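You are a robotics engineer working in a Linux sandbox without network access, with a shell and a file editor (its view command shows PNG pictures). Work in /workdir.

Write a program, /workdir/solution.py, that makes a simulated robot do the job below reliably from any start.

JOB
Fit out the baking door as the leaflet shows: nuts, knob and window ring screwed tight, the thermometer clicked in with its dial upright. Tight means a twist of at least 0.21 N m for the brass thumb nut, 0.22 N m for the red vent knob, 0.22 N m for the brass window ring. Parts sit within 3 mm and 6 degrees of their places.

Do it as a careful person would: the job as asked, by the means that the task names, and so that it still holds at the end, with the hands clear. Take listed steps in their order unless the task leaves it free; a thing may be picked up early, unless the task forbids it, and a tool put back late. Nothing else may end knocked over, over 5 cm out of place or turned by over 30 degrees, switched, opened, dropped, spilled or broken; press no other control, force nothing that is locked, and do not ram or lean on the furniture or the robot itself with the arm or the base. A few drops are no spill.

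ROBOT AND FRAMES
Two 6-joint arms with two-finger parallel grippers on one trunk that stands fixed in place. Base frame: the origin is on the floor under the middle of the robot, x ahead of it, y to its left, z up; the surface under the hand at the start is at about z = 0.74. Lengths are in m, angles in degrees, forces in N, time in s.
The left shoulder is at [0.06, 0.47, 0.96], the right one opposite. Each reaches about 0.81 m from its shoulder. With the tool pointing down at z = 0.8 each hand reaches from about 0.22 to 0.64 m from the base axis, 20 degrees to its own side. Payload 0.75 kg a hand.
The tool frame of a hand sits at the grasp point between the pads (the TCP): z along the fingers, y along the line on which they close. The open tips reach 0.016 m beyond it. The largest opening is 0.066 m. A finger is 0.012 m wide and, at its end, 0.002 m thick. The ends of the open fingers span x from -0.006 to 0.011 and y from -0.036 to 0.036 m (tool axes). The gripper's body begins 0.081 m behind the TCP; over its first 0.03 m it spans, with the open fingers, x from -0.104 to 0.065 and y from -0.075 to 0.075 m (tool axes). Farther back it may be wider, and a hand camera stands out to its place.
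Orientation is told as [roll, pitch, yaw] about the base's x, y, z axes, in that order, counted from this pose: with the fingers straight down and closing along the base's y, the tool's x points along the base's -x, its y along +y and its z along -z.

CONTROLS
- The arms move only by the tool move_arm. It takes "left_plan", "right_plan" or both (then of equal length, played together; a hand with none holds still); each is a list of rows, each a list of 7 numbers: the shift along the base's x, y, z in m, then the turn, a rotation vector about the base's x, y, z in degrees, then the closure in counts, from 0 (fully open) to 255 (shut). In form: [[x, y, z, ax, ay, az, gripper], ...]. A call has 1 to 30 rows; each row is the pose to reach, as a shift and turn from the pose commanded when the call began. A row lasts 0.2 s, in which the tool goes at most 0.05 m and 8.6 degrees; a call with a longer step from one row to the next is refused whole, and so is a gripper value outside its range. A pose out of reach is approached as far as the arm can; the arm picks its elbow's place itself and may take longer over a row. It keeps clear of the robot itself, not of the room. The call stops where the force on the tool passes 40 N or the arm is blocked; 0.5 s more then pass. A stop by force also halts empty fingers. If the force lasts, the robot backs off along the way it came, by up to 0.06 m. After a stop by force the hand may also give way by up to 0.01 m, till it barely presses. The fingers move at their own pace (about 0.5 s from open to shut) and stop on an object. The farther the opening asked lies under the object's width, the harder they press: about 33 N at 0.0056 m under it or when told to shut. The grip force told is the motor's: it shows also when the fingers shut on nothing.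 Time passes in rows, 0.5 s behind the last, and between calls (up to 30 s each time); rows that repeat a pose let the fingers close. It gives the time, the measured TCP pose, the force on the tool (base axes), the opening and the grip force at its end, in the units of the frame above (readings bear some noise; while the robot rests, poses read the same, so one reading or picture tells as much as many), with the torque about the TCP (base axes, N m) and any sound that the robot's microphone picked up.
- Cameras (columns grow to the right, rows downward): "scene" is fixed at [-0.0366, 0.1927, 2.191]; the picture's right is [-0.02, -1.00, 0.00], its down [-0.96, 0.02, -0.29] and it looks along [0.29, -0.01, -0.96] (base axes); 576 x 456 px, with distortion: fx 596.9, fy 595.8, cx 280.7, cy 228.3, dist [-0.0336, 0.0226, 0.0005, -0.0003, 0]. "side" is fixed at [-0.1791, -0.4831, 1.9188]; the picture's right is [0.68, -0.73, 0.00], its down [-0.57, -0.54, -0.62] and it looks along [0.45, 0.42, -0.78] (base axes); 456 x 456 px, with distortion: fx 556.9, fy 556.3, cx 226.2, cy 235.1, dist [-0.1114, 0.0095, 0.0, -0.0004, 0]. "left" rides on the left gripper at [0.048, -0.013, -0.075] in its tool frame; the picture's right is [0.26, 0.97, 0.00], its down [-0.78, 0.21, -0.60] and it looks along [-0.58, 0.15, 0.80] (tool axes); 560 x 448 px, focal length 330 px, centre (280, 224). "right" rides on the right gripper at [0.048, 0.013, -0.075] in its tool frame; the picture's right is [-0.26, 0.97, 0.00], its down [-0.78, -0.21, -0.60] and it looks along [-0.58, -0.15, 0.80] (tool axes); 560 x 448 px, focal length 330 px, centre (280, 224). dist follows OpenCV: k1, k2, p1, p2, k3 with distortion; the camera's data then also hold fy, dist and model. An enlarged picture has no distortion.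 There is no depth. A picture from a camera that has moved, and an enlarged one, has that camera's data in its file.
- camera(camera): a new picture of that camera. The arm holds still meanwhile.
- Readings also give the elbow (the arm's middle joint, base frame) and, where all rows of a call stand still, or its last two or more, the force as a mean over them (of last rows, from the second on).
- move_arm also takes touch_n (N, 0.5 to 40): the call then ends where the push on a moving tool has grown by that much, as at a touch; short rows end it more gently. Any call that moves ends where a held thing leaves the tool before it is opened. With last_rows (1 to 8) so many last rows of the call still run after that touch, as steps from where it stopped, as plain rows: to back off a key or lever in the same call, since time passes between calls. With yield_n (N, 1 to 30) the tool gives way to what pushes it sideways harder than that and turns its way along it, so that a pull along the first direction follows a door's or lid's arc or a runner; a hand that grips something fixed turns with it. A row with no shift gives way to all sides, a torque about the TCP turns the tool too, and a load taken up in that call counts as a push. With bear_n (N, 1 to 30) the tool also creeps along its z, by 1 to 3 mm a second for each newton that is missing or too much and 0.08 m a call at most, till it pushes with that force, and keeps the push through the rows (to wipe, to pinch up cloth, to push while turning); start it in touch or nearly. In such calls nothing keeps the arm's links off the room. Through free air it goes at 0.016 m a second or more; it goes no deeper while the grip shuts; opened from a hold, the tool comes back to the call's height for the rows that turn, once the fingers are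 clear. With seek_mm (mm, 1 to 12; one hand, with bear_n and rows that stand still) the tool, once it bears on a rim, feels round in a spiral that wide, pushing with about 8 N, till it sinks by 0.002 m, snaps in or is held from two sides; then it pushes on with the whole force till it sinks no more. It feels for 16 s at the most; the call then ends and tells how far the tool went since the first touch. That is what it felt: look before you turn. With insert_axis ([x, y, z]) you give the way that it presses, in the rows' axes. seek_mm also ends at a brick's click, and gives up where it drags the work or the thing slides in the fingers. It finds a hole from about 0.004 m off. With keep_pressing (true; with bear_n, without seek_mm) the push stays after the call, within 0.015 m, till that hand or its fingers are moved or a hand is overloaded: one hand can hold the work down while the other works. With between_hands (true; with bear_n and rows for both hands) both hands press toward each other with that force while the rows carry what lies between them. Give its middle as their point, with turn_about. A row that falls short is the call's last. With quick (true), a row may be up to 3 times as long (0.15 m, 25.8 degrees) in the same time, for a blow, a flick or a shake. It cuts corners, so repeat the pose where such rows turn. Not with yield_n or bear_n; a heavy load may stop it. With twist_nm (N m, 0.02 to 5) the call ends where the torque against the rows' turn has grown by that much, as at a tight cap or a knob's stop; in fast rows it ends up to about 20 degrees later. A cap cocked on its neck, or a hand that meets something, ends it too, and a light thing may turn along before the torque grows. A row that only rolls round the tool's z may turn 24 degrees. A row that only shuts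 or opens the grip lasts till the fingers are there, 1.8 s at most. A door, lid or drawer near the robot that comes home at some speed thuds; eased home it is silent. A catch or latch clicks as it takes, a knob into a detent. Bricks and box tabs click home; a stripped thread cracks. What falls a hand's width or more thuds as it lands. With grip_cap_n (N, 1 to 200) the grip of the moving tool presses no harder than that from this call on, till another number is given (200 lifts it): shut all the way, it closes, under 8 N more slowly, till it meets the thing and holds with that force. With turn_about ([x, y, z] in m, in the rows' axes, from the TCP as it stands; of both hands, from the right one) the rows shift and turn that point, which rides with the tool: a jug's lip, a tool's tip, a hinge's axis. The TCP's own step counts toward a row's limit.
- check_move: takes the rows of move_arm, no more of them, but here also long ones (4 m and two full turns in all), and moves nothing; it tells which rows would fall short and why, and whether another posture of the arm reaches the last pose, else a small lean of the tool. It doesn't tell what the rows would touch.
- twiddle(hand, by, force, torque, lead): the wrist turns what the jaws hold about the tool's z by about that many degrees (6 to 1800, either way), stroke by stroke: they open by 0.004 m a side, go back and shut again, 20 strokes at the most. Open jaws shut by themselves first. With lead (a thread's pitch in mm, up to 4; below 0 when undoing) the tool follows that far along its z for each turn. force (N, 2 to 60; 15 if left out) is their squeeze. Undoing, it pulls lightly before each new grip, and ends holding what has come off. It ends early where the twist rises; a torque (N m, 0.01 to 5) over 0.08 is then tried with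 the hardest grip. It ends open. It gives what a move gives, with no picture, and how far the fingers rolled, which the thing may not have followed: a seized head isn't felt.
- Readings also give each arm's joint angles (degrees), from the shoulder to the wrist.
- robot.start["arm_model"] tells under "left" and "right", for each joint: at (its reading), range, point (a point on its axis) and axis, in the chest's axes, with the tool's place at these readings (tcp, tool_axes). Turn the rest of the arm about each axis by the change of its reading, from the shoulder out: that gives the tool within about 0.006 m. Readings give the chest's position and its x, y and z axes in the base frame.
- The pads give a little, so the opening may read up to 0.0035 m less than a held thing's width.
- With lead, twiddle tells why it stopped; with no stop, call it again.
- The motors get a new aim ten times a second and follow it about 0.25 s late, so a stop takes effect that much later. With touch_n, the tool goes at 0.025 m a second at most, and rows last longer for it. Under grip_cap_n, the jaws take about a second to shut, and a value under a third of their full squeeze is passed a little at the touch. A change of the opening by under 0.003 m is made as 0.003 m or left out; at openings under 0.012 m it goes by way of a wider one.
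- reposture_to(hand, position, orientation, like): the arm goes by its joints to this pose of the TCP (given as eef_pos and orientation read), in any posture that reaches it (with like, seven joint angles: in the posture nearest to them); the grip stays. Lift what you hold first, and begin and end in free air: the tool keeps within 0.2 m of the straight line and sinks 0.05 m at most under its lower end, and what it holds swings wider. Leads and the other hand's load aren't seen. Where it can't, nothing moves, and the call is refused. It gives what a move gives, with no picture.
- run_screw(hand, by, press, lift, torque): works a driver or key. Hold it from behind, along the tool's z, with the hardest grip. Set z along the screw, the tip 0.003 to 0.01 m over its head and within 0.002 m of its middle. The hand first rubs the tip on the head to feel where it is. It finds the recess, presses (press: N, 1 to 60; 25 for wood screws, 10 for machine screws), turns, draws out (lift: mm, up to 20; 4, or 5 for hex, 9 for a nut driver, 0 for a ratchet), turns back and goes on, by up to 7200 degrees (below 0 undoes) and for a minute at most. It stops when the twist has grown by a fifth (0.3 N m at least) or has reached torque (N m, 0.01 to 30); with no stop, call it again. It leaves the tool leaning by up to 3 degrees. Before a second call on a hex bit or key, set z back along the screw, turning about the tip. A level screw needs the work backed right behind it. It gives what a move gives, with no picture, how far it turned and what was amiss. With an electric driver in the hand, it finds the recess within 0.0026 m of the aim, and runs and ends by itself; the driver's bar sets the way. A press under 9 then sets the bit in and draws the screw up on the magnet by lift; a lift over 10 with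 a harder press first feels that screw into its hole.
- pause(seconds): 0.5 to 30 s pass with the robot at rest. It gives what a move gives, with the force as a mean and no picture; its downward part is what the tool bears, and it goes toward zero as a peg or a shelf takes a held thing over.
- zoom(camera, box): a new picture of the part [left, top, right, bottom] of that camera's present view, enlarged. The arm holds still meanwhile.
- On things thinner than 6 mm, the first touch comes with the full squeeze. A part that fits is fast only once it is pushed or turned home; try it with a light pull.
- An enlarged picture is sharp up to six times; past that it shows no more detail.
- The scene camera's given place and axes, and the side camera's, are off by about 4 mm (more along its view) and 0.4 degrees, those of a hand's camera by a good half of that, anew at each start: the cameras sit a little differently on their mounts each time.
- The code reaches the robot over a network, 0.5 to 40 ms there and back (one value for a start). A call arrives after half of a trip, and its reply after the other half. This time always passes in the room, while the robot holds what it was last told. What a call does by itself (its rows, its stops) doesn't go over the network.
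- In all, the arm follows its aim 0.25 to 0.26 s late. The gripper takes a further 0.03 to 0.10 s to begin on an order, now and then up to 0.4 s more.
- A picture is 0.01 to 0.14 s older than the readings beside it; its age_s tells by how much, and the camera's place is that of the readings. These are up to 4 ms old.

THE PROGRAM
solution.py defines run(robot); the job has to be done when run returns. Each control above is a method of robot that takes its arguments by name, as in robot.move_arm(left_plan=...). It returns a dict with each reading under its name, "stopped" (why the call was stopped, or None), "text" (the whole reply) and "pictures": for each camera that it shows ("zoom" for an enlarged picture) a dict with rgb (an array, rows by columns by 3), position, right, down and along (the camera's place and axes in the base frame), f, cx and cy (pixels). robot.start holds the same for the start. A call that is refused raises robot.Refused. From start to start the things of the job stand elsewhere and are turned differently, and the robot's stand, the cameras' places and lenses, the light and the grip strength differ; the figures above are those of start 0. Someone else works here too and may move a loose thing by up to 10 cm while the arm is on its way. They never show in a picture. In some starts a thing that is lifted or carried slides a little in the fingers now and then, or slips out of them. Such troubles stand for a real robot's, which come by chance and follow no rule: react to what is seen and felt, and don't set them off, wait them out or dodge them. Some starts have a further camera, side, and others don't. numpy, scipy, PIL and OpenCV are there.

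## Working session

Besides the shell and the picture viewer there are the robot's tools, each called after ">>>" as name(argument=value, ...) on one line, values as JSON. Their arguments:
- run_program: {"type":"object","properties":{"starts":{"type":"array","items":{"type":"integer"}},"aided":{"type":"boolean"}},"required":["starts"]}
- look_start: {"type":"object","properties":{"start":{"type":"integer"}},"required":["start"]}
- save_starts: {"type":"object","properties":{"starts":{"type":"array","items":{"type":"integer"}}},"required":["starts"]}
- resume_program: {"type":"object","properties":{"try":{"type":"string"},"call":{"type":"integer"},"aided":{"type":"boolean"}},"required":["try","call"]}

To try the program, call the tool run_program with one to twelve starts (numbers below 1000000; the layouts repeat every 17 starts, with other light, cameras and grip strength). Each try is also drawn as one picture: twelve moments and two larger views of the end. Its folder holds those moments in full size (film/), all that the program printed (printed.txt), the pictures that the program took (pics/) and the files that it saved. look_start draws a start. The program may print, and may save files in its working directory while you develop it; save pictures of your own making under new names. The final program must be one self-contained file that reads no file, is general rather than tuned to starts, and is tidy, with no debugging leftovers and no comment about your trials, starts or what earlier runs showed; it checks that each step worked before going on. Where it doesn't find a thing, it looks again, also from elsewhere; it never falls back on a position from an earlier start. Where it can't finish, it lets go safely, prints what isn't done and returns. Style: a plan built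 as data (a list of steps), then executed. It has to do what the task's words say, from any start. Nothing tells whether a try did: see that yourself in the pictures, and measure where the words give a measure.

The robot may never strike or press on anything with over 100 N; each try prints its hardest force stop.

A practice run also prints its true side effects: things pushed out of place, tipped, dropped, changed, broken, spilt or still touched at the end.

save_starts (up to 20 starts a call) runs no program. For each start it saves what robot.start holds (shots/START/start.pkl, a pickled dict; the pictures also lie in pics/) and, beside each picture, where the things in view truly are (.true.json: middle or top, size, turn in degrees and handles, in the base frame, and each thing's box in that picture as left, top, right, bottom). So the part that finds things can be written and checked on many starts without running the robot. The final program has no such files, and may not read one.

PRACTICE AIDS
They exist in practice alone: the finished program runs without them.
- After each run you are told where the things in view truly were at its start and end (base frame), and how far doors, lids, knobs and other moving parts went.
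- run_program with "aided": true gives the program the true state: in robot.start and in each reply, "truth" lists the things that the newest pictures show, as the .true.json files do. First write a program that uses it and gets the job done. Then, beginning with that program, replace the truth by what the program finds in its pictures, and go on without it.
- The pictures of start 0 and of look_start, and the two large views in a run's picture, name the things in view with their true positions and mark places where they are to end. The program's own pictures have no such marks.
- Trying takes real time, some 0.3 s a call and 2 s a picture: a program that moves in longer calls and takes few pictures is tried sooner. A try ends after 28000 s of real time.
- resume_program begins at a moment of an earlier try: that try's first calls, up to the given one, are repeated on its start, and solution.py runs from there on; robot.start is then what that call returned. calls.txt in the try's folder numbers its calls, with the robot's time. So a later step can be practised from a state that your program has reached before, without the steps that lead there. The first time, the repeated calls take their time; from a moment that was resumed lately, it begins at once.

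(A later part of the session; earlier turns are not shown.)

```bash
cd /workdir; cat src/30_shapes.py src/35_kinds.py; cat dev/hooks.py dev/t1.py dev/k3.py
```

```text
# ---------------------------------------------------------------------------------- the things' shapes

TABLE = 0.740


def ring_of(radius, height, count=16):
    angles = np.arange(count) * 2 * np.pi / count
    return np.c_[radius * np.cos(angles), radius * np.sin(angles), np.full(count, height)]


def rectangle(x0, x1, y0, y1, z):
    return np.array([(x, y, z) for x, y in ((x0, y0), (x1, y0), (x1, y1), (x0, y1))], float) * MM


class Shape:
    """A solid that stands on its own z = 0; hulls are convex bodies that together make it up."""
    hidden = -1.0

    def sunk(self, depth):
        """The solid as it shows when it stands this deep in a socket."""
        shown = copy(self)
        shown.hidden = depth - 0.1 * MM
        return shown

    def visible(self, outline, eye):
        """The part of the outline that the solid itself does not hide from the eye."""
        outline = outline.only(outline.points[:, 2] > self.hidden)
        toward = eye - outline.points
        toward /= np.linalg.norm(toward, axis=1, keepdims=True)
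        steps = MM * np.r_[0.8, 1.3, np.arange(2, 60, 2)]
        return outline.only(~self.contains(outline.points[:, None] + steps[:, None] * toward[:, None]).any(1))


class Turned(Shape):
    """A round part, given by its profile (radius, height in mm) from under it round to its top."""

    def __init__(self, *profile, holes=()):
        self.profile = np.array(profile, float) * MM
        self.holes = [np.array(hole) * MM for hole in holes]
        self.radius, self.height = self.profile.max(0)
        self.section = np.zeros((360, 240), np.uint8)
        cv2.fillPoly(self.section, [np.round(self.profile / MM * 5 + [0, 5]).astype(np.int32)], 1)
        self.section = cv2.erode(self.section, np.ones((3, 3), np.uint8))
        self.walls = [(a, b) for a, b in zip(self.profile, self.profile[1:]) if b[1] > a[1]]
        self.hulls = [np.vstack([ring_of(*a), ring_of(*b)]) for a, b in self.walls]

    def contains(self, points):
        column = np.minimum(np.hypot(points[..., 0], points[..., 1]) / MM * 5 + 0.5, 239).astype(int)
        return self.section[np.clip(points[..., 2] / MM * 5 + 5.5, 0, 359).astype(int), column] > 0

    def outline(self, eye):
        outline = Outline()
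        for radius, height in self.profile[self.profile[:, 0] > MM]:
            outline += Outline.circle(height * UP, radius, int(14 + 1.6 * radius / MM))
        for x, y, z, radius in self.holes:
            outline += Outline.circle([x, y, z], radius, 20)
        for (r0, z0), (r1, z1) in self.walls:
            cosine = (r0 + (r1 - r0) * (eye[2] - z0) / (z1 - z0)) / max(norm(eye[:2]), 1e-6)
            if z1 - z0 > 3 * MM and abs(cosine) < 0.95:
                for side in (-1, 1):
                    out = rot_z(heading(eye) + side * np.degrees(np.arccos(cosine)))[:, 0]
                    outline += Outline.line(r0 * out + z0 * UP, r1 * out + z1 * UP, int(2 + 0.4 * (z1 - z0) / MM))
        return self.visible(outline, eye)


class Block(Shape):
    """A box of this size (mm), long along its x, with upright holes (x, radius) through it."""

    def __init__(self, size, holes=()):
        self.size = np.array(size) * MM
        self.holes = [np.array(hole) * MM for hole in holes]
        self.radius, self.height = norm(self.size[:2]) / 2, self.size[2]
        x, y, z = size[0] / 2, size[1] / 2, size[2]
        self.hulls = [np.vstack([rectangle(-x, x, -y, y, 0), rectangle(-x, x, -y, y, z)])]

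    def contains(self, points):
        return (np.abs(points - self.height / 2 * UP) < self.size / 2 - 0.2 * MM).all(-1)

    def outline(self, eye):
        corners, outline = self.hulls[0], Outline()
        for k in range(4):
            for a, b in ((k, (k + 1) % 4), (k + 4, (k + 1) % 4 + 4), (k, k + 4)):
                length = norm(corners[a] - corners[b]) / MM
                outline += Outline.line(corners[a], corners[b], int(2 * np.sqrt(length)))
        for x, radius in self.holes:
            for z in (0, self.height):
                outline += Outline.circle([x, 0, z], radius, 16)
        return self.visible(outline, eye)


class Door:
    """The door, in its own frame: origin under its middle on the table, x toward the arch."""
    TOP = 32 * MM
    WINDOW = np.array([80, -65, 44]) * MM
    SOCKET = np.array([80, 65, 36]) * MM
    STUDS = np.array([[-15, 75, 32], [-15, -75, 32]]) * MM
    VENT = np.array([-100, 0, 32]) * MM
    NECK_TOP, STUD_TOP, VENT_TOP = 47.8 * MM, 102.8 * MM, 79 * MM
    ARCH = np.radians(np.arange(0, 181, 18))
    RIVETS = MM * np.array([(x, side * y, 32.5) for x, y in ((-146, 90), (-146, 171), (-70, 171)) for side in (1, -1)]
                           + [(5 + 141 * np.sin(a), 171 * np.cos(a), 32.5) for a in ARCH])

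    def __init__(self):
        angles = np.radians(np.arange(0, 181, 4.5))
        arch = np.c_[4.5 + 155.4 * np.sin(angles), -185 * np.cos(angles), np.full(len(angles), 32)]
        self.rim = MM * np.vstack([arch, [(-160, 185, 32), (-160, -185, 32)]])
        self.outline = Outline()
        for a, b in zip(self.rim, np.roll(self.rim, -1, 0)):
            self.outline += Outline.line(a, b, int(1 + norm(b - a) / 0.015))
        for rivet in self.RIVETS:
            self.outline += Outline.circle(rivet, 3.45 * MM, 10, 1, 0.6)
        for angle in range(0, 360, 90):
            self.outline += Outline.circle(self.VENT + rot_z(angle) @ [28 * MM, 0, 0.3 * MM], 9.2 * MM, 14, -1)
        self.outline += Outline.circle(self.WINDOW + 3.6 * MM * UP, 23.05 * MM, 32, 1)
        self.outline += Outline.circle(self.WINDOW, 14.2 * MM, 20, -1)
        self.outline += Outline.circle(self.SOCKET + 0.2 * MM * UP, 15.1 * MM, 28, 1)
        posts = [(*stud[:2], 4 * MM, self.STUD_TOP) for stud in self.STUDS]
        posts += [(*self.VENT[:2], 4 * MM, self.VENT_TOP)]
        for x, y, _, top in posts:
            self.outline += Outline.circle([x, y, top - 0.3 * MM], 2.95 * MM, 10)
        posts += [(*self.WINDOW[:2], 23 * MM, self.NECK_TOP), (*self.SOCKET[:2], 15 * MM, self.SOCKET[2])]
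        self.hulls = [self.rim] + [np.vstack([ring_of(radius, self.TOP), ring_of(radius, top)]) + [x, y, 0]
                                   for x, y, radius, top in posts]

    def level(self, door, place):
        """The height of what lies under this place: the door's face or the table."""
        inside = cv2.pointPolygonTest(np.float32(self.rim[:, :2]), tuple(door.local(place)[:2]), False) > 0
        return TABLE + self.TOP * inside


DOOR = Door()


class Hand:
    """The gripper in its tool frame."""
    FINGER = np.vstack([rectangle(-2, 8.3, -0.3, 2.7, 16.6), rectangle(-30, 24, 7.7, 36, -62)])
    CARRIAGE = np.vstack([rectangle(-31, 32, 8, 40, -50), rectangle(-31, 32, 8, 40, -81)])
    BODY = [np.vstack([rectangle(*span, near), rectangle(*span, far)]) for span, near, far in (
        ((-38, 38, -75, 75), -81, -115), ((-104, -38, -24, 24), -81, -125),
        ((30, 66, -30, 30), -69, -115), ((-45, 45, -40, 40), -115, -235))]
    EDGES = (((-1.63, -0.2, 16.57), (-18.47, 4.49, -30), 14), ((8.02, -0.2, 16.5), (-1.63, -0.2, 16.57), 5),
             ((14.42, 15.91, -15), (8.02, 2.51, 16.5), 14))

    @staticmethod
    def both(points, width):
        """The points of one finger, for the two fingers at this opening."""
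        return [(points + [0, width / 2, 0]) * [1, side, 1] for side in (-1, 1)]

    @classmethod
    def jaws(cls, width):
        return cls.both(cls.FINGER, width) + cls.both(cls.CARRIAGE, width)

    @classmethod
    def outline(cls, width):
        outline = Outline()
        for a, b, count in cls.EDGES:
            for start, end in cls.both(np.array([a, b]) * MM, width):
                outline += Outline.line(start + 0.12 * (end - start), end - 0.12 * (end - start), count)
        return outline


@dataclass(eq=False)
class Kind:
    """A sort of part.

    It is pinched so high over its foot (mm), where it is so wide. After a turn by period about its
    axis it is the same again (0: after any turn). It can come to rest at these tilts.
    """
    name: str
    shape: Shape
    colour: str
    pinch: float = 0
    width: float = 0
    period: float = 0
    tilts: tuple = (0, 90)
    count: int = 1

    def resting(self, place, yaw=0, tilt=0):
        """Its pose when it rests on the level of place, with its middle above that place."""
        axes = rot_z(yaw) @ rot_x(tilt)
        middle = axes @ (self.shape.height / 2 * UP)
        lowest = (np.vstack(self.shape.hulls) @ axes.T)[:, 2].min()
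        return Pose(place - np.r_[middle[:2], lowest], axes)


GLASS = Kind("sight glass", Turned((0, 0), (17.7, 0), (19, 1.2), (19, 13), (0, 13)), "teal", 10, 38)
BUSH = Kind("bush", Turned((3.5, 0), (7, 0), (8.4, 1.5), (8.4, 16), (14, 16), (14, 28), (5.4, 28), (3.5, 26.4)),
            "white", 21.5, 28, tilts=(0, 72, 90, 180))
RING = Kind("window ring", Turned((24.3, 0), (27.6, 0), (27.6, 22.8), (26.6, 24), (14.9, 24), (14.9, 20.8), (24.3, 20.8)),
            "brass", 12, 56, tilts=(0, 90, 180))
THERMOMETER = Kind("thermometer", Turned((0, 0), (1.5, 0), (2.8, 2.5), (2.8, 44), (6.6, 44), (6.6, 50), (27, 50),
                                         (27, 63.4), (24.3, 65), (0, 65)), "white", 57, 54, tilts=(0, 64, 90, 180))
SPACER = Kind("spacer", Turned((4.5, 1.2), (5.8, 0), (12, 0), (12, 36), (5.8, 36), (4.5, 34.8)), "white", 24, 24, count=2)
BAR = Kind("handle bar", Block((210, 30, 22), [(-75, 4.5), (75, 4.5)]), "wood", 14, 30, period=180)
NUT = Kind("thumb nut", Turned((4.6, 0), (7, 0), (7, 5), (14.8, 5), (14.8, 14.5), (13.9, 16), (4.6, 16)),
           "brass", 11, 30, tilts=(0, 90, 180), count=2)
DISC = Kind("vent disc", Turned((4.5, 0), (44, 0), (44, 4), (13, 4), (13, 18), (4.5, 18),
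                                holes=[(x, y, 4, 9.6) for x, y in ((28, 0), (0, 28), (-28, 0), (0, -28))]),
            "white", 11.5, 26, period=90, tilts=(0,))
COLLAR = Kind("collar", Turned((4.5, 1.2), (5.7, 0), (9.5, 0), (9.5, 16), (5.7, 16), (4.5, 14.8)), "brass", 7.5, 19)
KNOB = Kind("vent knob", Turned((4.3, 0), (7, 0), (7, 6.5), (17.8, 6.5), (17.8, 18), (14.8, 21), (0, 21)),
            "red", 12, 36, tilts=(0, 90, 180))
KINDS = (GLASS, BUSH, RING, THERMOMETER, SPACER, BAR, NUT, DISC, COLLAR, KNOB)
HOLDERS = [Kind("holder", Block((side, side, height), [(0, bore)]), "wood", period=90, tilts=(0,))
           for side, height, bore in ((31, 50, 3.6), (37, 22, 8.8))]
HOLDER_PLATE = rectangle(-12, 12, -39, 39, 5)
LEAFLET = [np.vstack([rectangle(x, x + 25, -212, 212, z) for z in (1.8 * x, min(1.8 * x + 45, 267))]) for x in range(0, 150, 25)]


@dataclass(eq=False)
class Part:
    kind: Kind
    pose: Pose

    @property
    def hulls(self):
        return [self.pose.apply(hull) for hull in self.kind.shape.hulls]

    @property
    def waist(self):
        return self.pose.apply(self.kind.pinch * MM * UP)

    @property
    def centre(self):
        return self.pose.apply(self.kind.shape.height / 2 * UP)
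import pickle as _pk, time as _time, traceback as _tb, sys as _sys
np.set_printoptions(precision=2, suppress=True, linewidth=220)
_OUT = open('dev.txt', 'w'); _REC = []; _RAW = []; _T = [0.0]; _N = [0]; _LAST = {}; _T0 = _time.time()
def log(*a):
    print('[%d %.0f]' % (_N[0], _T[0]), *a, file=_OUT, flush=True)
class Spy:
    def __init__(s, robot): s._r = robot; s.start = robot.start; s.Refused = robot.Refused
    def __getattr__(s, name):
        f = getattr(s._r, name)
        def g(**k):
            if _time.time() - _T0 > CAP: raise TimeoutError('cap')
            r = f(**k); _N[0] += 1
            if r.get('time') is not None: _T[0] = r['time']
            if name not in ('camera', 'zoom'):
                _LAST['r'] = r; _RAW.append((_N[0], name, k, {a: b for a, b in r.items() if a not in ('pictures', 'text', 'truth', 'arm_model')}, r['text'] if 'stop' in r['text'] or 'short' in r['text'] else ''))
                head = r['text'].split('time:')[0].strip(); tail = [l for l in r['text'].split('chest axes')[-1].split('\n')[1:] if not l.startswith('stops so far')]
                if head or r.get('stopped') or tail: log('  TEXT', name, r.get('stopped'), '|', head, '|', tail)
            if r.get('truth'): _LAST['truth'] = r['truth']
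            return r
        return g
def _wrap(owner, name, after, before=None):
    f = owner[name] if isinstance(owner, dict) else getattr(owner, name)
    def g(*a, **k):
        if before: before(*a, **k)
        r = f(*a, **k)
        if after: after(r, *a, **k)
        return r
    g.__name__ = name; g.__doc__ = f.__doc__
    if isinstance(owner, dict): owner[name] = g
    else: setattr(owner, name, g)
def _keep(tag, view, **more):
    _REC.append(dict(tag=tag, n=_N[0], png=cv2.imencode('.jpg', view.rgb, [cv2.IMWRITE_JPEG_QUALITY, 97])[1].tobytes(), f=view.f, c=view.centre, p=view.pose.p, R=view.pose.R, free=np.packbits(view.free), **more))
NAMES = {'long ceramic spacer': SPACER, 'wooden handle bar': BAR, 'steel vent disc': DISC, 'short brass collar': COLLAR, 'round sight glass': GLASS,
         'stepped ceramic bush': BUSH, 'brass thumb nut': NUT, 'red vent knob': KNOB, 'brass window ring': RING, 'oven thermometer': THERMOMETER}
def _true(kind):
    T = _LAST.get('truth') or []; d = [t for t in T if 'door' in t['name']]
    if d: _LAST['door'] = d[0]
    d = _LAST.get('door')
    return [((np.array(t['centre']) - [*d['centre'][:2], TABLE]) * 1e3, t['yaw'], t['tilt']) for t in T if NAMES.get(t['name']) is kind] if d else []
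def _kind(shape): return [k for k in KINDS if k.shape.hulls is shape.hulls][0]
_DEPTH = [0]
def _fit_log(tag, r, view, shape, g):
    pose, m = r; kind = _kind(shape)
    log(tag, _sys._getframe(3).f_code.co_name, kind.name, 'share %.2f n %d sc %.2f' % (m.share, m.count, m.scatter), 'd', pose.offset_from(g), 'tilt %.1f' % pose.tilt, 'T', _true(kind))
    _keep(kind.name, view, how=_sys._getframe(3).f_code.co_name, pp=pose.p, pR=pose.R, gp=g.p, gR=g.R, px=m.pixels(m.rows[:, :3], m.x) if m.count else None, good=m.good if m.count else None)
_wrap(globals(), 'locate', lambda r, view, shape, guesses, *a, **k: _fit_log('locate', r, view, shape, guesses[len(guesses) // 2]))
_wrap(globals(), 'refine', lambda r, view, shape, g, *a, **k: _fit_log('refine', r, view, shape, g) if _sys._getframe(2).f_code.co_name == 'sight_held' else None)
_sd = Arm.sight_door
def _sight_door(self, *a, **k):
    t = self.tool; r = _sd(self, *a, **k); log('door', self.side, r, self.tool.offset_from(t)); return r
Arm.sight_door = _sight_door
def _F(a): return np.array(_LAST['r'][a.side + '_ft_force'])
_wrap(Arm, 'glide', lambda r, self, goal, *a, **k: log('  glide', self.side[0], 'z %.1f' % (goal.p[2] * 1e3), 'miss', goal.offset_from(self.tool), 'w %.1f' % (self.width * 1e3)))
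_wrap(Arm, 'settle', lambda r, self, goal, tip, w: log('  settle', self.miss(goal, tip) * 1e3, goal.offset_from(self.tool)[3:], 'q', self.q.round(0)))
_P = {}
def _b(self, *a, **k): _P['t'] = self.tool
_wrap(Arm, 'slide', lambda r, self, way: log('  slide', way * 1e3, 'went', self.tool.offset_from(_P['t']), 'F', _F(self)), _b)
_wrap(Arm, 'press', lambda r, self, goal, tip, n, **k: log('  press', n, 'went', self.tool.offset_from(_P['t']), 'miss', self.miss(goal, tip) * 1e3, 'F', _F(self)), _b)
_wrap(Arm, 'open', lambda r, self, o: log('  open %.0f' % (o * 1e3), 'w %.1f' % (self.width * 1e3), _LAST['r'][self.side + '_grip_force'], 'went', self.tool.offset_from(_P['t'])), _b)
_wrap(Arm, 'swing', lambda r, self, *st: log('  swing', self.side[0], len(st), 'q', self.q.round(0), 'miss', self.chain.tool(st[-1]).offset_from(self.tool)))
_wrap(globals(), 'lower', lambda r, arm, home, tip, *a: log('lowered %.1f' % (r * 1e3), 'miss', arm.miss(home, tip) * 1e3, home.offset_from(arm.tool)[3:]))
_wrap(globals(), 'needle_heading', lambda r, *a: log('needle', r))
_wrap(globals(), 'turning_grasp', lambda r, *a: log('turning', r[0].side, r[1].yaw, r[1].lean, r[2]))
_wrap(Strokes, 'twist_by', lambda r, s, turn, n=0: log('  twist_by %.0f' % turn, n, 'at %.1f' % s.angle, 'sum %.0f' % s.turned, 'twist', r if r is None else round(r, 3), 'raw %.2f' % s.arm.twist, 'lead %.2f' % s.arm.lead[5], 'off', s.offset * 1e3, 'F', _F(s.arm), 'w %.1f' % (s.arm.width * 1e3), 'z %.1f' % (s.part.pose.p[2] * 1e3)))
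_wrap(Strokes, 'grip_at', lambda r, s, a: log('  grip_at %.0f' % a, 'off', s.offset * 1e3, s.tool(a).offset_from(s.arm.tool)[3:]))
_wrap(Strokes, 'turn', None, lambda s, t: log('  turn %.1f' % t))
_wrap(Strokes, 'tighten', lambda r, s, *a: log('tightened %.0f' % s.turned, a))
_wrap(Job, 'look_again', None, lambda s, p: log('look_again', p.kind.name, p.pose.p * 1e3, round(p.pose.tilt)))
_wrap(Job, 'survey', lambda r, job: log('survey', job.door.p, job.door.yaw, [(p.kind.name, (p.pose.p * 1e3).round(), round(p.pose.tilt)) for p in job.loose + job.holders]))
_wrap(Job, 'search', None, lambda s, k: log('search', k.name))
_wrap(globals(), 'close_up', lambda r, *a: _keep('close_up', r))
_nh = needle_heading
def needle_heading(view, pose):
    _keep('needle', view, pp=pose.p, pR=pose.R); return _nh(view, pose)
_wrap(Job, 'take', None, lambda s, arm, g, part: log('take', part.kind.name, arm.side, g.yaw, g.lean, g.roll, part.pose.p * 1e3, 'tilt %.0f' % part.pose.tilt))
_wrap(Job, 'put', None, lambda s, t, *a, **k: log('put', s.door.local(t.p) * 1e3, 'yaw %.0f tilt %.0f' % (t.yaw, t.tilt)))
_wrap(Job, 'sight_seated', lambda r, s, arm, f: log('seated', f.name, r is not None, '%.1f' % (s.heights[f] * 1e3)))
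_wrap(globals(), 'overview', lambda r, *a: _keep('overview', r))
def dump():
    _pk.dump(_REC, open('rec.pkl', 'wb')); _pk.dump(_RAW, open('raw.pkl', 'wb'))
def run(robot):
    robot = Spy(robot); job = Job(robot); fails = []
    try:
        for step in plan_for(robot):
            action, *args = step; name = describe(step)
            for attempt in range(ATTEMPTS):
                log('=====', name, attempt, 'real %.0f' % (_time.time() - _T0))
                try:
                    if attempt: job.recover()
                    action(job, *args)
                    break
                except (Trouble, robot.Refused) as e:
                    log('TROUBLE', e, [f.name for f in _tb.extract_tb(e.__traceback__) if f.name != 'g'][1:]); fails.append(name + ': ' + str(e)[:50])
                    if attempt == 1 and action.__name__ == 'screw': job.recover(); break
            else:
                if action.__name__ in ('screw', 'click', 'turn_upright'): job.recover(); continue
                break
            dump()
    except TimeoutError: fails.append('CAP in ' + name)
    except Exception: log(_tb.format_exc()); print(_tb.format_exc()[-500:])
    dump(); print(_N[0], 'calls', '%.0f s' % (_time.time() - _T0), fails)
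CAP = 12500
def plan_for(robot): return PLAN
exec(open('/workdir/dev/k1.py').read().split("if __name__")[0])
import itertools,time
def outline(width,sg):
    o=Outline()
    for a,b,count in Hand.EDGES:
        for side,(s,e) in zip((-1,1),Hand.both(np.array([a,b])*MM,width)): o+=Outline.line(s+.12*(e-s),e-.12*(e-s),count,sg*side)
    return o
for run in sorted(glob.glob('/workdir/runs/01[56]*')):
  for side in('left','right'):
    P=sorted(glob.glob(run+'/pics/*_%s.png'%side))[:8];P0=pic(P[0]);P=[pic(p) for p in P[2:]]
    R=Rec(os.path.basename(run),9);a=R.raw[1+(side=='right')][2]
    told=Pose(a['position'],Rotation.from_euler('xyz',a['orientation'],degrees=True).as_matrix()@FINGERS_DOWN).inverse()@View(P0).told
    pl=lambda x:told.nudged(x).inverse()
    old=Match(View(P[0]),Hand.outline(.066),pl,Arm.MOUNT_SIGMA,(16,10,5,3,2),faint=5)
    s='%s %s old %s %.2f'%(run[-2:],side[0],old.x[:3].round(1),old.share)
    for f in (np.mean,):
        v=View(dict(P[0],rgb=f([p['rgb'] for p in P],0).astype(np.uint8)))
        for sg in ((1,-1) if run.endswith('34') else (SG,)):
            ms=[Match(v,outline(.066,sg),pl,Arm.MOUNT_SIGMA,(16,10,5,3,2),start=[*st,0,0,0],faint=5) for st in [(0,0,0)]+list(itertools.product((-3,3),repeat=3))]
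            b=max(ms,key=lambda m:m.share-m.scatter);s+=' | %s %.2f sc %.2f agree %d first %s'%(b.x[:3].round(1),b.share,b.scatter,sum(norm(m.x[:3]-b.x[:3])<.5 for m in ms),norm(ms[0].x[:3]-b.x[:3])<.5)
            if run.endswith('34') and b.share>.85: SG=sg
    print(s,flush=True)
print(SG)
```

```bash
cd /workdir; cat src/60_room.py; cat dev/ed.py dev/build.py dev/t2.py
```

```text
# ---------------------------------------------------------------------------------- room to move

CARRY_HEIGHT = TABLE + 0.125
NARROWER = 5 * MM


def skin(hull, spacing):
    """Points all over the faces of an eight-cornered hull."""
    counts = [int(2 + max(norm(hull[a] - hull[b]), norm(hull[c] - hull[d])) / spacing)
              for a, b, c, d in ((0, 1, 4, 5), (0, 3, 4, 7), (0, 4, 2, 6))]
    cells = np.stack(np.meshgrid(*[np.linspace(0, 1, n) for n in counts]), -1).reshape(-1, 3)
    u, v, w = cells[((cells == 0) | (cells == 1)).any(1)].T[..., None]
    near, far = ((1 - v) * ((1 - u) * a + u * b) + v * ((1 - u) * d + u * c) for a, b, c, d in (hull[:4], hull[4:]))
    return (1 - w) * near + w * far


class Room:
    """The heights of everything on the bench, as they are and widened by growing margins.

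    It also knows the poses of the hands at which something has gone wrong.
    """
    CELL, CORNER, CELLS = 2 * MM, np.array([-0.2, -0.9]), (600, 900)
    MARGINS = (0, 3, 7, 14, 22)
    CRAMPED = 80
    FINGER = skin(Hand.FINGER, 6 * MM)
    CARRIAGE = skin(Hand.CARRIAGE, 12 * MM)
    BODY = np.vstack([skin(hull, 14 * MM) for hull in Hand.BODY])

    def __init__(self, hulls, mishaps):
        heights = np.full(self.CELLS, TABLE, np.float32)
        for hull in sorted(hulls, key=lambda hull: hull[:, 2].max()):
            cv2.fillConvexPoly(heights, cv2.convexHull(self.cells(hull)[:, ::-1].astype(np.int32)), hull[:, 2].max())
        self.heights = [cv2.dilate(heights, cv2.getStructuringElement(cv2.MORPH_ELLIPSE, (k, k)))
                        for k in 2 * (np.array(self.MARGINS) // 2) + 1]
        self.mishaps = mishaps

    def cells(self, points):
        return np.round((points[:, :2] - self.CORNER) / self.CELL).astype(int)

    def intrusion(self, points, level):
        at = np.clip(self.cells(points), 0, np.array(self.CELLS) - 1)
        return float((self.heights[level][at[:, 0], at[:, 1]] - points[:, 2]).max())

    def crowding(self, tool, opening):
        """0 if the hand has ample room here, more as it nears something; infinite if it touches even when opened less."""
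        for level, cost in ((3, 0), (2, 6), (1, 25), (0, self.CRAMPED)):
            if level in (3, 0):
                width = opening - NARROWER * (level == 0)
                fingers = tool.apply(np.vstack(Hand.both(self.FINGER, width)))
                body = tool.apply(np.vstack(Hand.both(self.CARRIAGE, width) + [self.BODY]))
            if self.intrusion(fingers, level) <= 1.5 * MM * (level == 0) and self.intrusion(body, level + 1) < (1 - 5 * level) * MM:
                return cost
        return np.inf

    def mishaps_near(self, tool):
        return sum(norm(other.p - tool.p) < 0.08 and np.trace(other.R.T @ tool.R) > 2.75 for other in self.mishaps)

    def lets_pass(self, arm, stations, load):
        """Whether the hand and the points of its load stay well clear on a swing through the stations."""
        points = np.vstack(Hand.both(self.FINGER, arm.width) + [self.BODY, load])
        for a, b in zip([arm.q] + stations, stations):
            for share in np.linspace(0, 1, int(3 + np.abs(b - a).max() / 3))[1:-1]:
                if self.intrusion(arm.chain.tool(a + share * (b - a)).apply(points), 3) > -8 * MM:
                    return False
        return True


@dataclass
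class Grasp:
    """A way to hold a kind of part: the hand faces yaw in the part's frame and leans from its axis.

    With a roll of 90 degrees it pinches the thermometer's dial by its faces instead of its rim.
    A deep grasp has the part farther up the fingers; a narrow one opens less.
    """
    kind: Kind
    yaw: float
    lean: float
    roll: float = 0
    deep: bool = False
    narrow: bool = False

    def tool(self, pose):
        axes = tool_axes(self.yaw, self.lean) @ rot_z(self.roll)
        pads = [0 if self.lean == 0 else 2.5, 0, 30 if self.roll else 9 if self.deep or self.kind is THERMOMETER else 13]
        return pose @ Pose(MM * (self.kind.pinch * UP - axes @ pads), axes)

    @property
    def width(self):
        return (15 if self.roll else self.kind.width) * MM

    @property
    def opening(self):
        return min(self.width + 14 * MM, FULL_OPENING) - NARROWER * self.narrow


NO_LOAD = np.zeros((0, 3))
HAND_CORNERS = np.vstack(Hand.jaws(FULL_OPENING) + Hand.BODY)


def aloft(tool, load=NO_LOAD):
    """The tool's pose straight above this one at which hand and load clear everything on the door."""
    lowest = tool.apply(np.vstack([HAND_CORNERS, load]))[:, 2].min()
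    return tool.raised(max(CARRY_HEIGHT - lowest, 0.02))


def within_reach(arm, tool, reach=0.585):
    """The pose, drawn toward the shoulder if the arm would be nearly stretched there."""
    wrist = tool.p - Chain.HAND * tool.R[:, 2] - arm.shoulder
    beyond = norm(wrist[:2]) - np.sqrt(reach ** 2 - wrist[2] ** 2)
    return tool.shifted(-max(beyond, 0) * unit(wrist * [1, 1, 0]))


def strain(arm, room, grasp, pose, lifted=True):
    """How awkward it is for the arm to hold a part at this pose so; infinite if it cannot."""
    tool = grasp.tool(pose)
    if tool.R[2, 2] > -0.48 or (leeway := arm.chain.leeway(tool)) < 0:
        return np.inf
    if lifted:
        above = aloft(tool, tool.local(pose.apply(np.vstack(grasp.kind.shape.hulls))))
        drawn = within_reach(arm, above)
        if arm.chain.leeway(drawn) < -2 or norm(drawn.p - above.p) > 0.025:
            return np.inf
    q, lean = arm.chain.joints(tool), angle_between(tool.R[:, 2], -UP)
    stretch = 0.7 * max(58 - q[2], 0) + 2 * max(46 - q[2], 0) + 2 * max(q[1] - 60, 0) + 1.2 * max(24 - q[4], 0)
    posture = 0.02 * np.abs(q[[3, 5]]).sum() + max(6 - leeway, 0) + 0.4 * np.clip(-grasp.lean, 0, 40)
    surroundings = room.crowding(tool, grasp.opening) + 25 * room.mishaps_near(tool)
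    return surroundings + 0.2 * lean + 0.004 * lean ** 2 + stretch + posture


class Router:
    """Chooses the arm and the grasp with which to carry a part, by way of a resting place if need be."""
    RESTS = MM * np.array([(x, side * y, 0) for side in (1, -1)
                           for x, y in ((-110, 120), (-65, 120), (25, 130), (-110, 250), (20, 250))] + [(35, 0, 0)])

    def __init__(self, arms, room, kind):
        self.arms, self.room, self.kind, self.known = arms, room, kind, {}
        leans = [*range(-152, 153, 8), 36, 44]
        self.styles = [(lean, 0) for lean in leans] + [(90, 90), (90, -90)] * (kind is THERMOMETER)

    def holds(self, arm, pose, style):
        """The strain and yaw of each grasp that is possible at this pose."""
        if (arm, pose, style) not in self.known:
            yaws = (0, 180) if self.kind is BAR else (90, 270) if 20 < pose.tilt < 160 else range(0, 360, 15)
            if self.kind is DISC:
                yaws = [yaw for yaw in yaws if 30 <= yaw % 90 <= 60]  # fingertips would drop into its holes
            strains = [(strain(arm, self.room, Grasp(self.kind, yaw, *style), pose), yaw) for yaw in yaws]
            self.known[arm, pose, style] = [item for item in strains if item[0] < np.inf]
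        return self.known[arm, pose, style]

    def leg(self, source, target):
        """The least strain, with its arm, its grasp and the target turned to suit."""
        best = (np.inf,)
        for arm in self.arms:
            for style in self.styles:
                if all(abs(pose.tilt - abs(style[0])) < 62 for pose in (source, target)):
                    pairs = [(a + b, start, end) for a, start in self.holds(arm, source, style)
                             for b, end in self.holds(arm, target, style) if (end - start) % (self.kind.period or 1) == 0]
                    if pairs and min(pairs)[0] < best[0]:
                        cost, start, end = min(pairs)
                        best = (cost, arm, Grasp(self.kind, start, *style), target @ Pose(R=rot_z(end - start)))
        return best

    def rests(self, source, door):
        """Free places on the door and beside it, with the part upright or lying."""
        lying = self.kind is THERMOMETER or source.tilt > 120
        yaws = range(0, 360, 45) if lying else (0, 45, 90, 135) if self.kind is BAR else [0]
        for place in door.apply(self.RESTS):
            place[2] = DOOR.level(door, place)
            for yaw in yaws:
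                rest = self.kind.resting(place, door.yaw + yaw, 90 * lying)
                corners = rest.apply(np.vstack(self.kind.shape.hulls))
                points = np.vstack([place + share * (corners - place) for share in np.linspace(0, 1, 7)])
                points[:, 2] = place[2]
                if self.room.intrusion(points, 3) < MM and all(DOOR.level(door, point) == place[2] for point in corners):
                    yield rest

    def route(self, source, seat, door):
        """The whole way's strain, and the first leg's arm, grasp and target, and whether that is the seat."""
        cost, *leg = self.leg(source, seat)
        best = (cost, *leg, True)
        if cost > 45:
            for rest in self.rests(source, door):
                onward = self.leg(rest, seat)[0] + 30
                if onward < best[0]:
                    cost, *leg = self.leg(source, rest)
                    best = min(best, (cost + onward, *leg, False), key=lambda way: way[0])
        return best


def turning_grasp(arms, room, kind, seat):
    """The arm and the grasp that turn a seated part best, and by how much they can turn it clockwise."""
    best = (np.inf,)
    for arm in arms:
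        for lean in (0, 12, 18, 24, 30, 36, 42, -12, -20, -28):
            grasps = [Grasp(kind, yaw, lean, deep=True) for yaw in range(0, 360, 5)]
            strains = [strain(arm, room, grasp, seat, lifted=False) for grasp in grasps]
            joints = [arm.chain.joints(grasp.tool(seat)) for grasp in grasps]
            for first, grasp in enumerate(grasps):
                if strains[first] == np.inf or strain(arm, room, grasp, seat) == np.inf:
                    continue
                run = [strains[first]]
                for k in range(1, 23 if lean else 61):
                    run.append(strains[first - k])
                    if run[-1] == np.inf or np.abs(joints[first - k] - joints[first - k + 1]).max() > 15:
                        break
                    cost = 0.6 * sum(run) / len(run) + 0.4 * max(run) + 300 / k
                    if cost < best[0]:
                        best = (cost, arm, grasp, 5 * k)
    if best[0] == np.inf or best[3] < 15:
        raise Trouble(f"no hand can turn the {kind.name}")
    return best[1:]
def edit(p,*pairs):
    s=open(p).read()
    for a,b in pairs:
        assert s.count(a)==1,(p,a[:60],s.count(a))
        s=s.replace(a,b)
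    open(p,'w').write(s)
def between(p,a,b,new):
    s=open(p).read();i=s.index(a);j=s.index(b,i) if b else len(s)
    open(p,'w').write(s[:i]+new+s[j:])
"""python3 dev/build.py [tail.py ...]: concatenates src (+ dev hooks and tails) into solution.py"""
import glob,sys
s=''.join(open(f).read() for f in sorted(glob.glob('/workdir/src/*.py')))
if len(sys.argv)>1:
    s+='\n\n'+open('/workdir/dev/hooks.py').read()
    for t in sys.argv[1:]:s+='\n\n'+open(t).read()
compile(s,'s','exec');open('/workdir/solution.py','w').write(s);print(len(s.splitlines()),'lines')
CAP = 4300
BARS = [[0.468, 0.562], [0.293, 0.626], [0.532, 0.283], [0.491, 0.537], [0.56, 0.434], [0.484, 0.448], [0.361, 0.311], [0.602, 0.335], [0.63, 0.454], [0.635, 0.438], [0.615, 0.454], [0.652, 0.467], [0.466, 0.419], [0.484, 0.374], [0.583, 0.405], [0.491, 0.48], [0.593, 0.426]]
def plan_for(robot):
    bar = [t['centre'][:2] for t in robot.start['truth'] if 'bar' in t['name']][0]
    L = int(np.linalg.norm(np.array(BARS) - bar, axis=1).argmin()); log('layout', L)
    A, B, C = PLAN[21:25], PLAN[4:5] + PLAN[8:12], PLAN[12:20]
    D = PLAN[3:7]
    return PLAN[:3] + (A + B if L in (4, 10, 2, 13) else B + A if L in (0, 6, 14) else D + B[1:] if L in (11, 15) else C + A) + PLAN[-1:]
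```

```bash
cd /workdir; for d in runs/01[56]*; do echo "$d: $(grep -h -B3 -i 'snap' $d/dev.txt | grep -v '^--' | cut -c1-170 | tail -2 | tr '\n' ' ' | cut -c1-330)"; grep -h -A1 -i 'snap' $d/dev.txt | grep press | cut -c1-170; done 2>/dev/null | head -80
```

```text
runs/015_start34: 
runs/015_start38: [537 915]   press 9 went [-0.39  0.51 -3.11  0.17  0.11 -0.01] F [ 5.  -2.8 13.3] [538 917]   TEXT move_arm None |  | ['heard: snap'] 
[538 917]   press 13 went [-0.39  1.12 -5.82  0.02  0.14  0.08] F [11.2 -7.5 19.8]
runs/015_start40: [500 908]   press 13 went [-1.51  1.77 -6.83  0.41  0.45 -0.02] F [ 2.4 -0.3 13.4] [501 910]   TEXT move_arm None |  | ['heard: snap'] 
[501 910]   press 17 went [ 0.08  0.26 -2.8  -0.01  0.    0.08] F [ 8.5 -6.7 24.5]
runs/015_start42: 
runs/015_start43: 
runs/015_start44: 
runs/015_start45: 
runs/015_start46: 
runs/015_start47: 
runs/015_start48: 
runs/015_start50: 
runs/015_start54: [465 883]   press 9 went [-0.62  0.59 -2.2  -0.06  0.08 -0.01] F [ 4.1 -3.4 15.4] [466 885]   TEXT move_arm None |  | ['heard: snap'] 
[466 885]   press 13 went [-0.81  1.19 -5.95  0.32  0.24  0.09] F [ 6.8 -5.3 18.3]
runs/016_start51: [193 365]   press 13 went [-0.59  0.89 -6.22  0.46  0.56 -0.09] miss [ 3.07 -3.83 -6.08] F [ 0.9  0.2 13.3] [194 367]   TEXT move_arm None |  | ['heard: snap'] 
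[194 367]   press 13 went [ 0.   -0.21 -4.11  0.16  0.11 -0.  ] miss [ 3.1  -3.67 -1.96] F [-0.9  0.6 16.2]
runs/016_start53: [407 702]   press 17 went [-0.01 -0.11 -0.55  0.16  0.16 -0.01] miss [  1.02  -2.53 -18.88] F [-10.7   9.3  23.1] [408 704]   TEXT move_arm None |  | ['heard: snap'] 
[408 704]   press 21 went [ -0.73   3.98 -16.86   1.11   1.1    0.19] miss [ 2.06 -6.84 -1.96] F [ 1.1  0.3 20.9]
runs/016_start55: 
runs/016_start57: [145 292]   press 17 went [ -0.79   1.76 -10.23   0.44   0.45  -0.04] miss [ 2.08 -3.56 -8.14] F [ 6.  -2.8 17.9] [146 294]   TEXT move_arm None |  | ['heard: snap'] 
[146 294]   press 17 went [-0.1   0.57 -6.71  0.3   0.27  0.08] miss [ 2.25 -4.21 -1.41] F [ 2.  -0.8 21. ]
runs/016_start58: 
runs/016_start61: [378 679]   press 13 went [-0.29  0.26 -6.24  0.36  0.12  0.18] miss [ 0.7  -4.62 -4.78] F [ 1.3  0.4 15.9] [379 681]   TEXT move_arm None |  | ['heard: snap'] 
[379 681]   press 13 went [ 0.3  -0.72 -3.57  0.18  0.06  0.1 ] miss [ 0.41 -3.96 -1.2 ] F [ 1.5  0.3 18.1]
runs/016_start62: [661 1018]   press 17 went [ 0.26 -0.29 -0.05  0.42  0.43  0.06] miss [ 6.07 -4.14 -3.21] F [-14.    8.3  25.6] [662 1019]   TEXT move_arm None |  | ['heard: snap'] 
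[662 1019]   press 21 went [-0.05 -0.09 -0.04  0.37  0.35 -0.05] miss [ 6.22 -4.16 -3.16] F [-13.5   7.6  29. ]
runs/016_start63: 
runs/016_start64: [397 703]   press 21 went [ 0.67  0.38 -4.15 -0.36  0.96  0.21] miss [ 6.32 -1.2  -1.97] F [-8.6 10.6 26.7] [398 704]   TEXT move_arm None |  | ['heard: snap'] 
[398 704]   press 21 went [ 0.57  0.27 -0.35 -0.47  0.92  0.43] miss [ 6.03 -1.33 -1.62] F [-6.6  7.3 30. ]
runs/016_start65: [170 336]   press 13 went [-1.04  2.4  -9.48  0.85  0.94  0.  ] miss [ 3.5  -4.24 -9.51] F [ 1.1  0.8 15.2] [171 337]   TEXT move_arm None |  | ['heard: snap'] 
[171 337]   press 13 went [-0.52  0.51 -7.94  0.43  0.47  0.11] miss [ 4.15 -4.88 -1.54] F [-3.7  2.4 16. ]
runs/016_start66: [462 804]   press 17 went [-0.15 -0.31 -6.82  0.17  0.62  0.06] miss [ 7.94  0.31 -5.63] F [-3.   3.3 19.3] [463 806]   TEXT move_arm None |  | ['heard: snap'] 
[463 806]   press 17 went [ 1.2   0.05 -5.15 -0.14  0.84 -0.17] miss [ 6.99  0.3  -0.49] F [-7.7  7.3 20.7]
runs/016_start71: 
```

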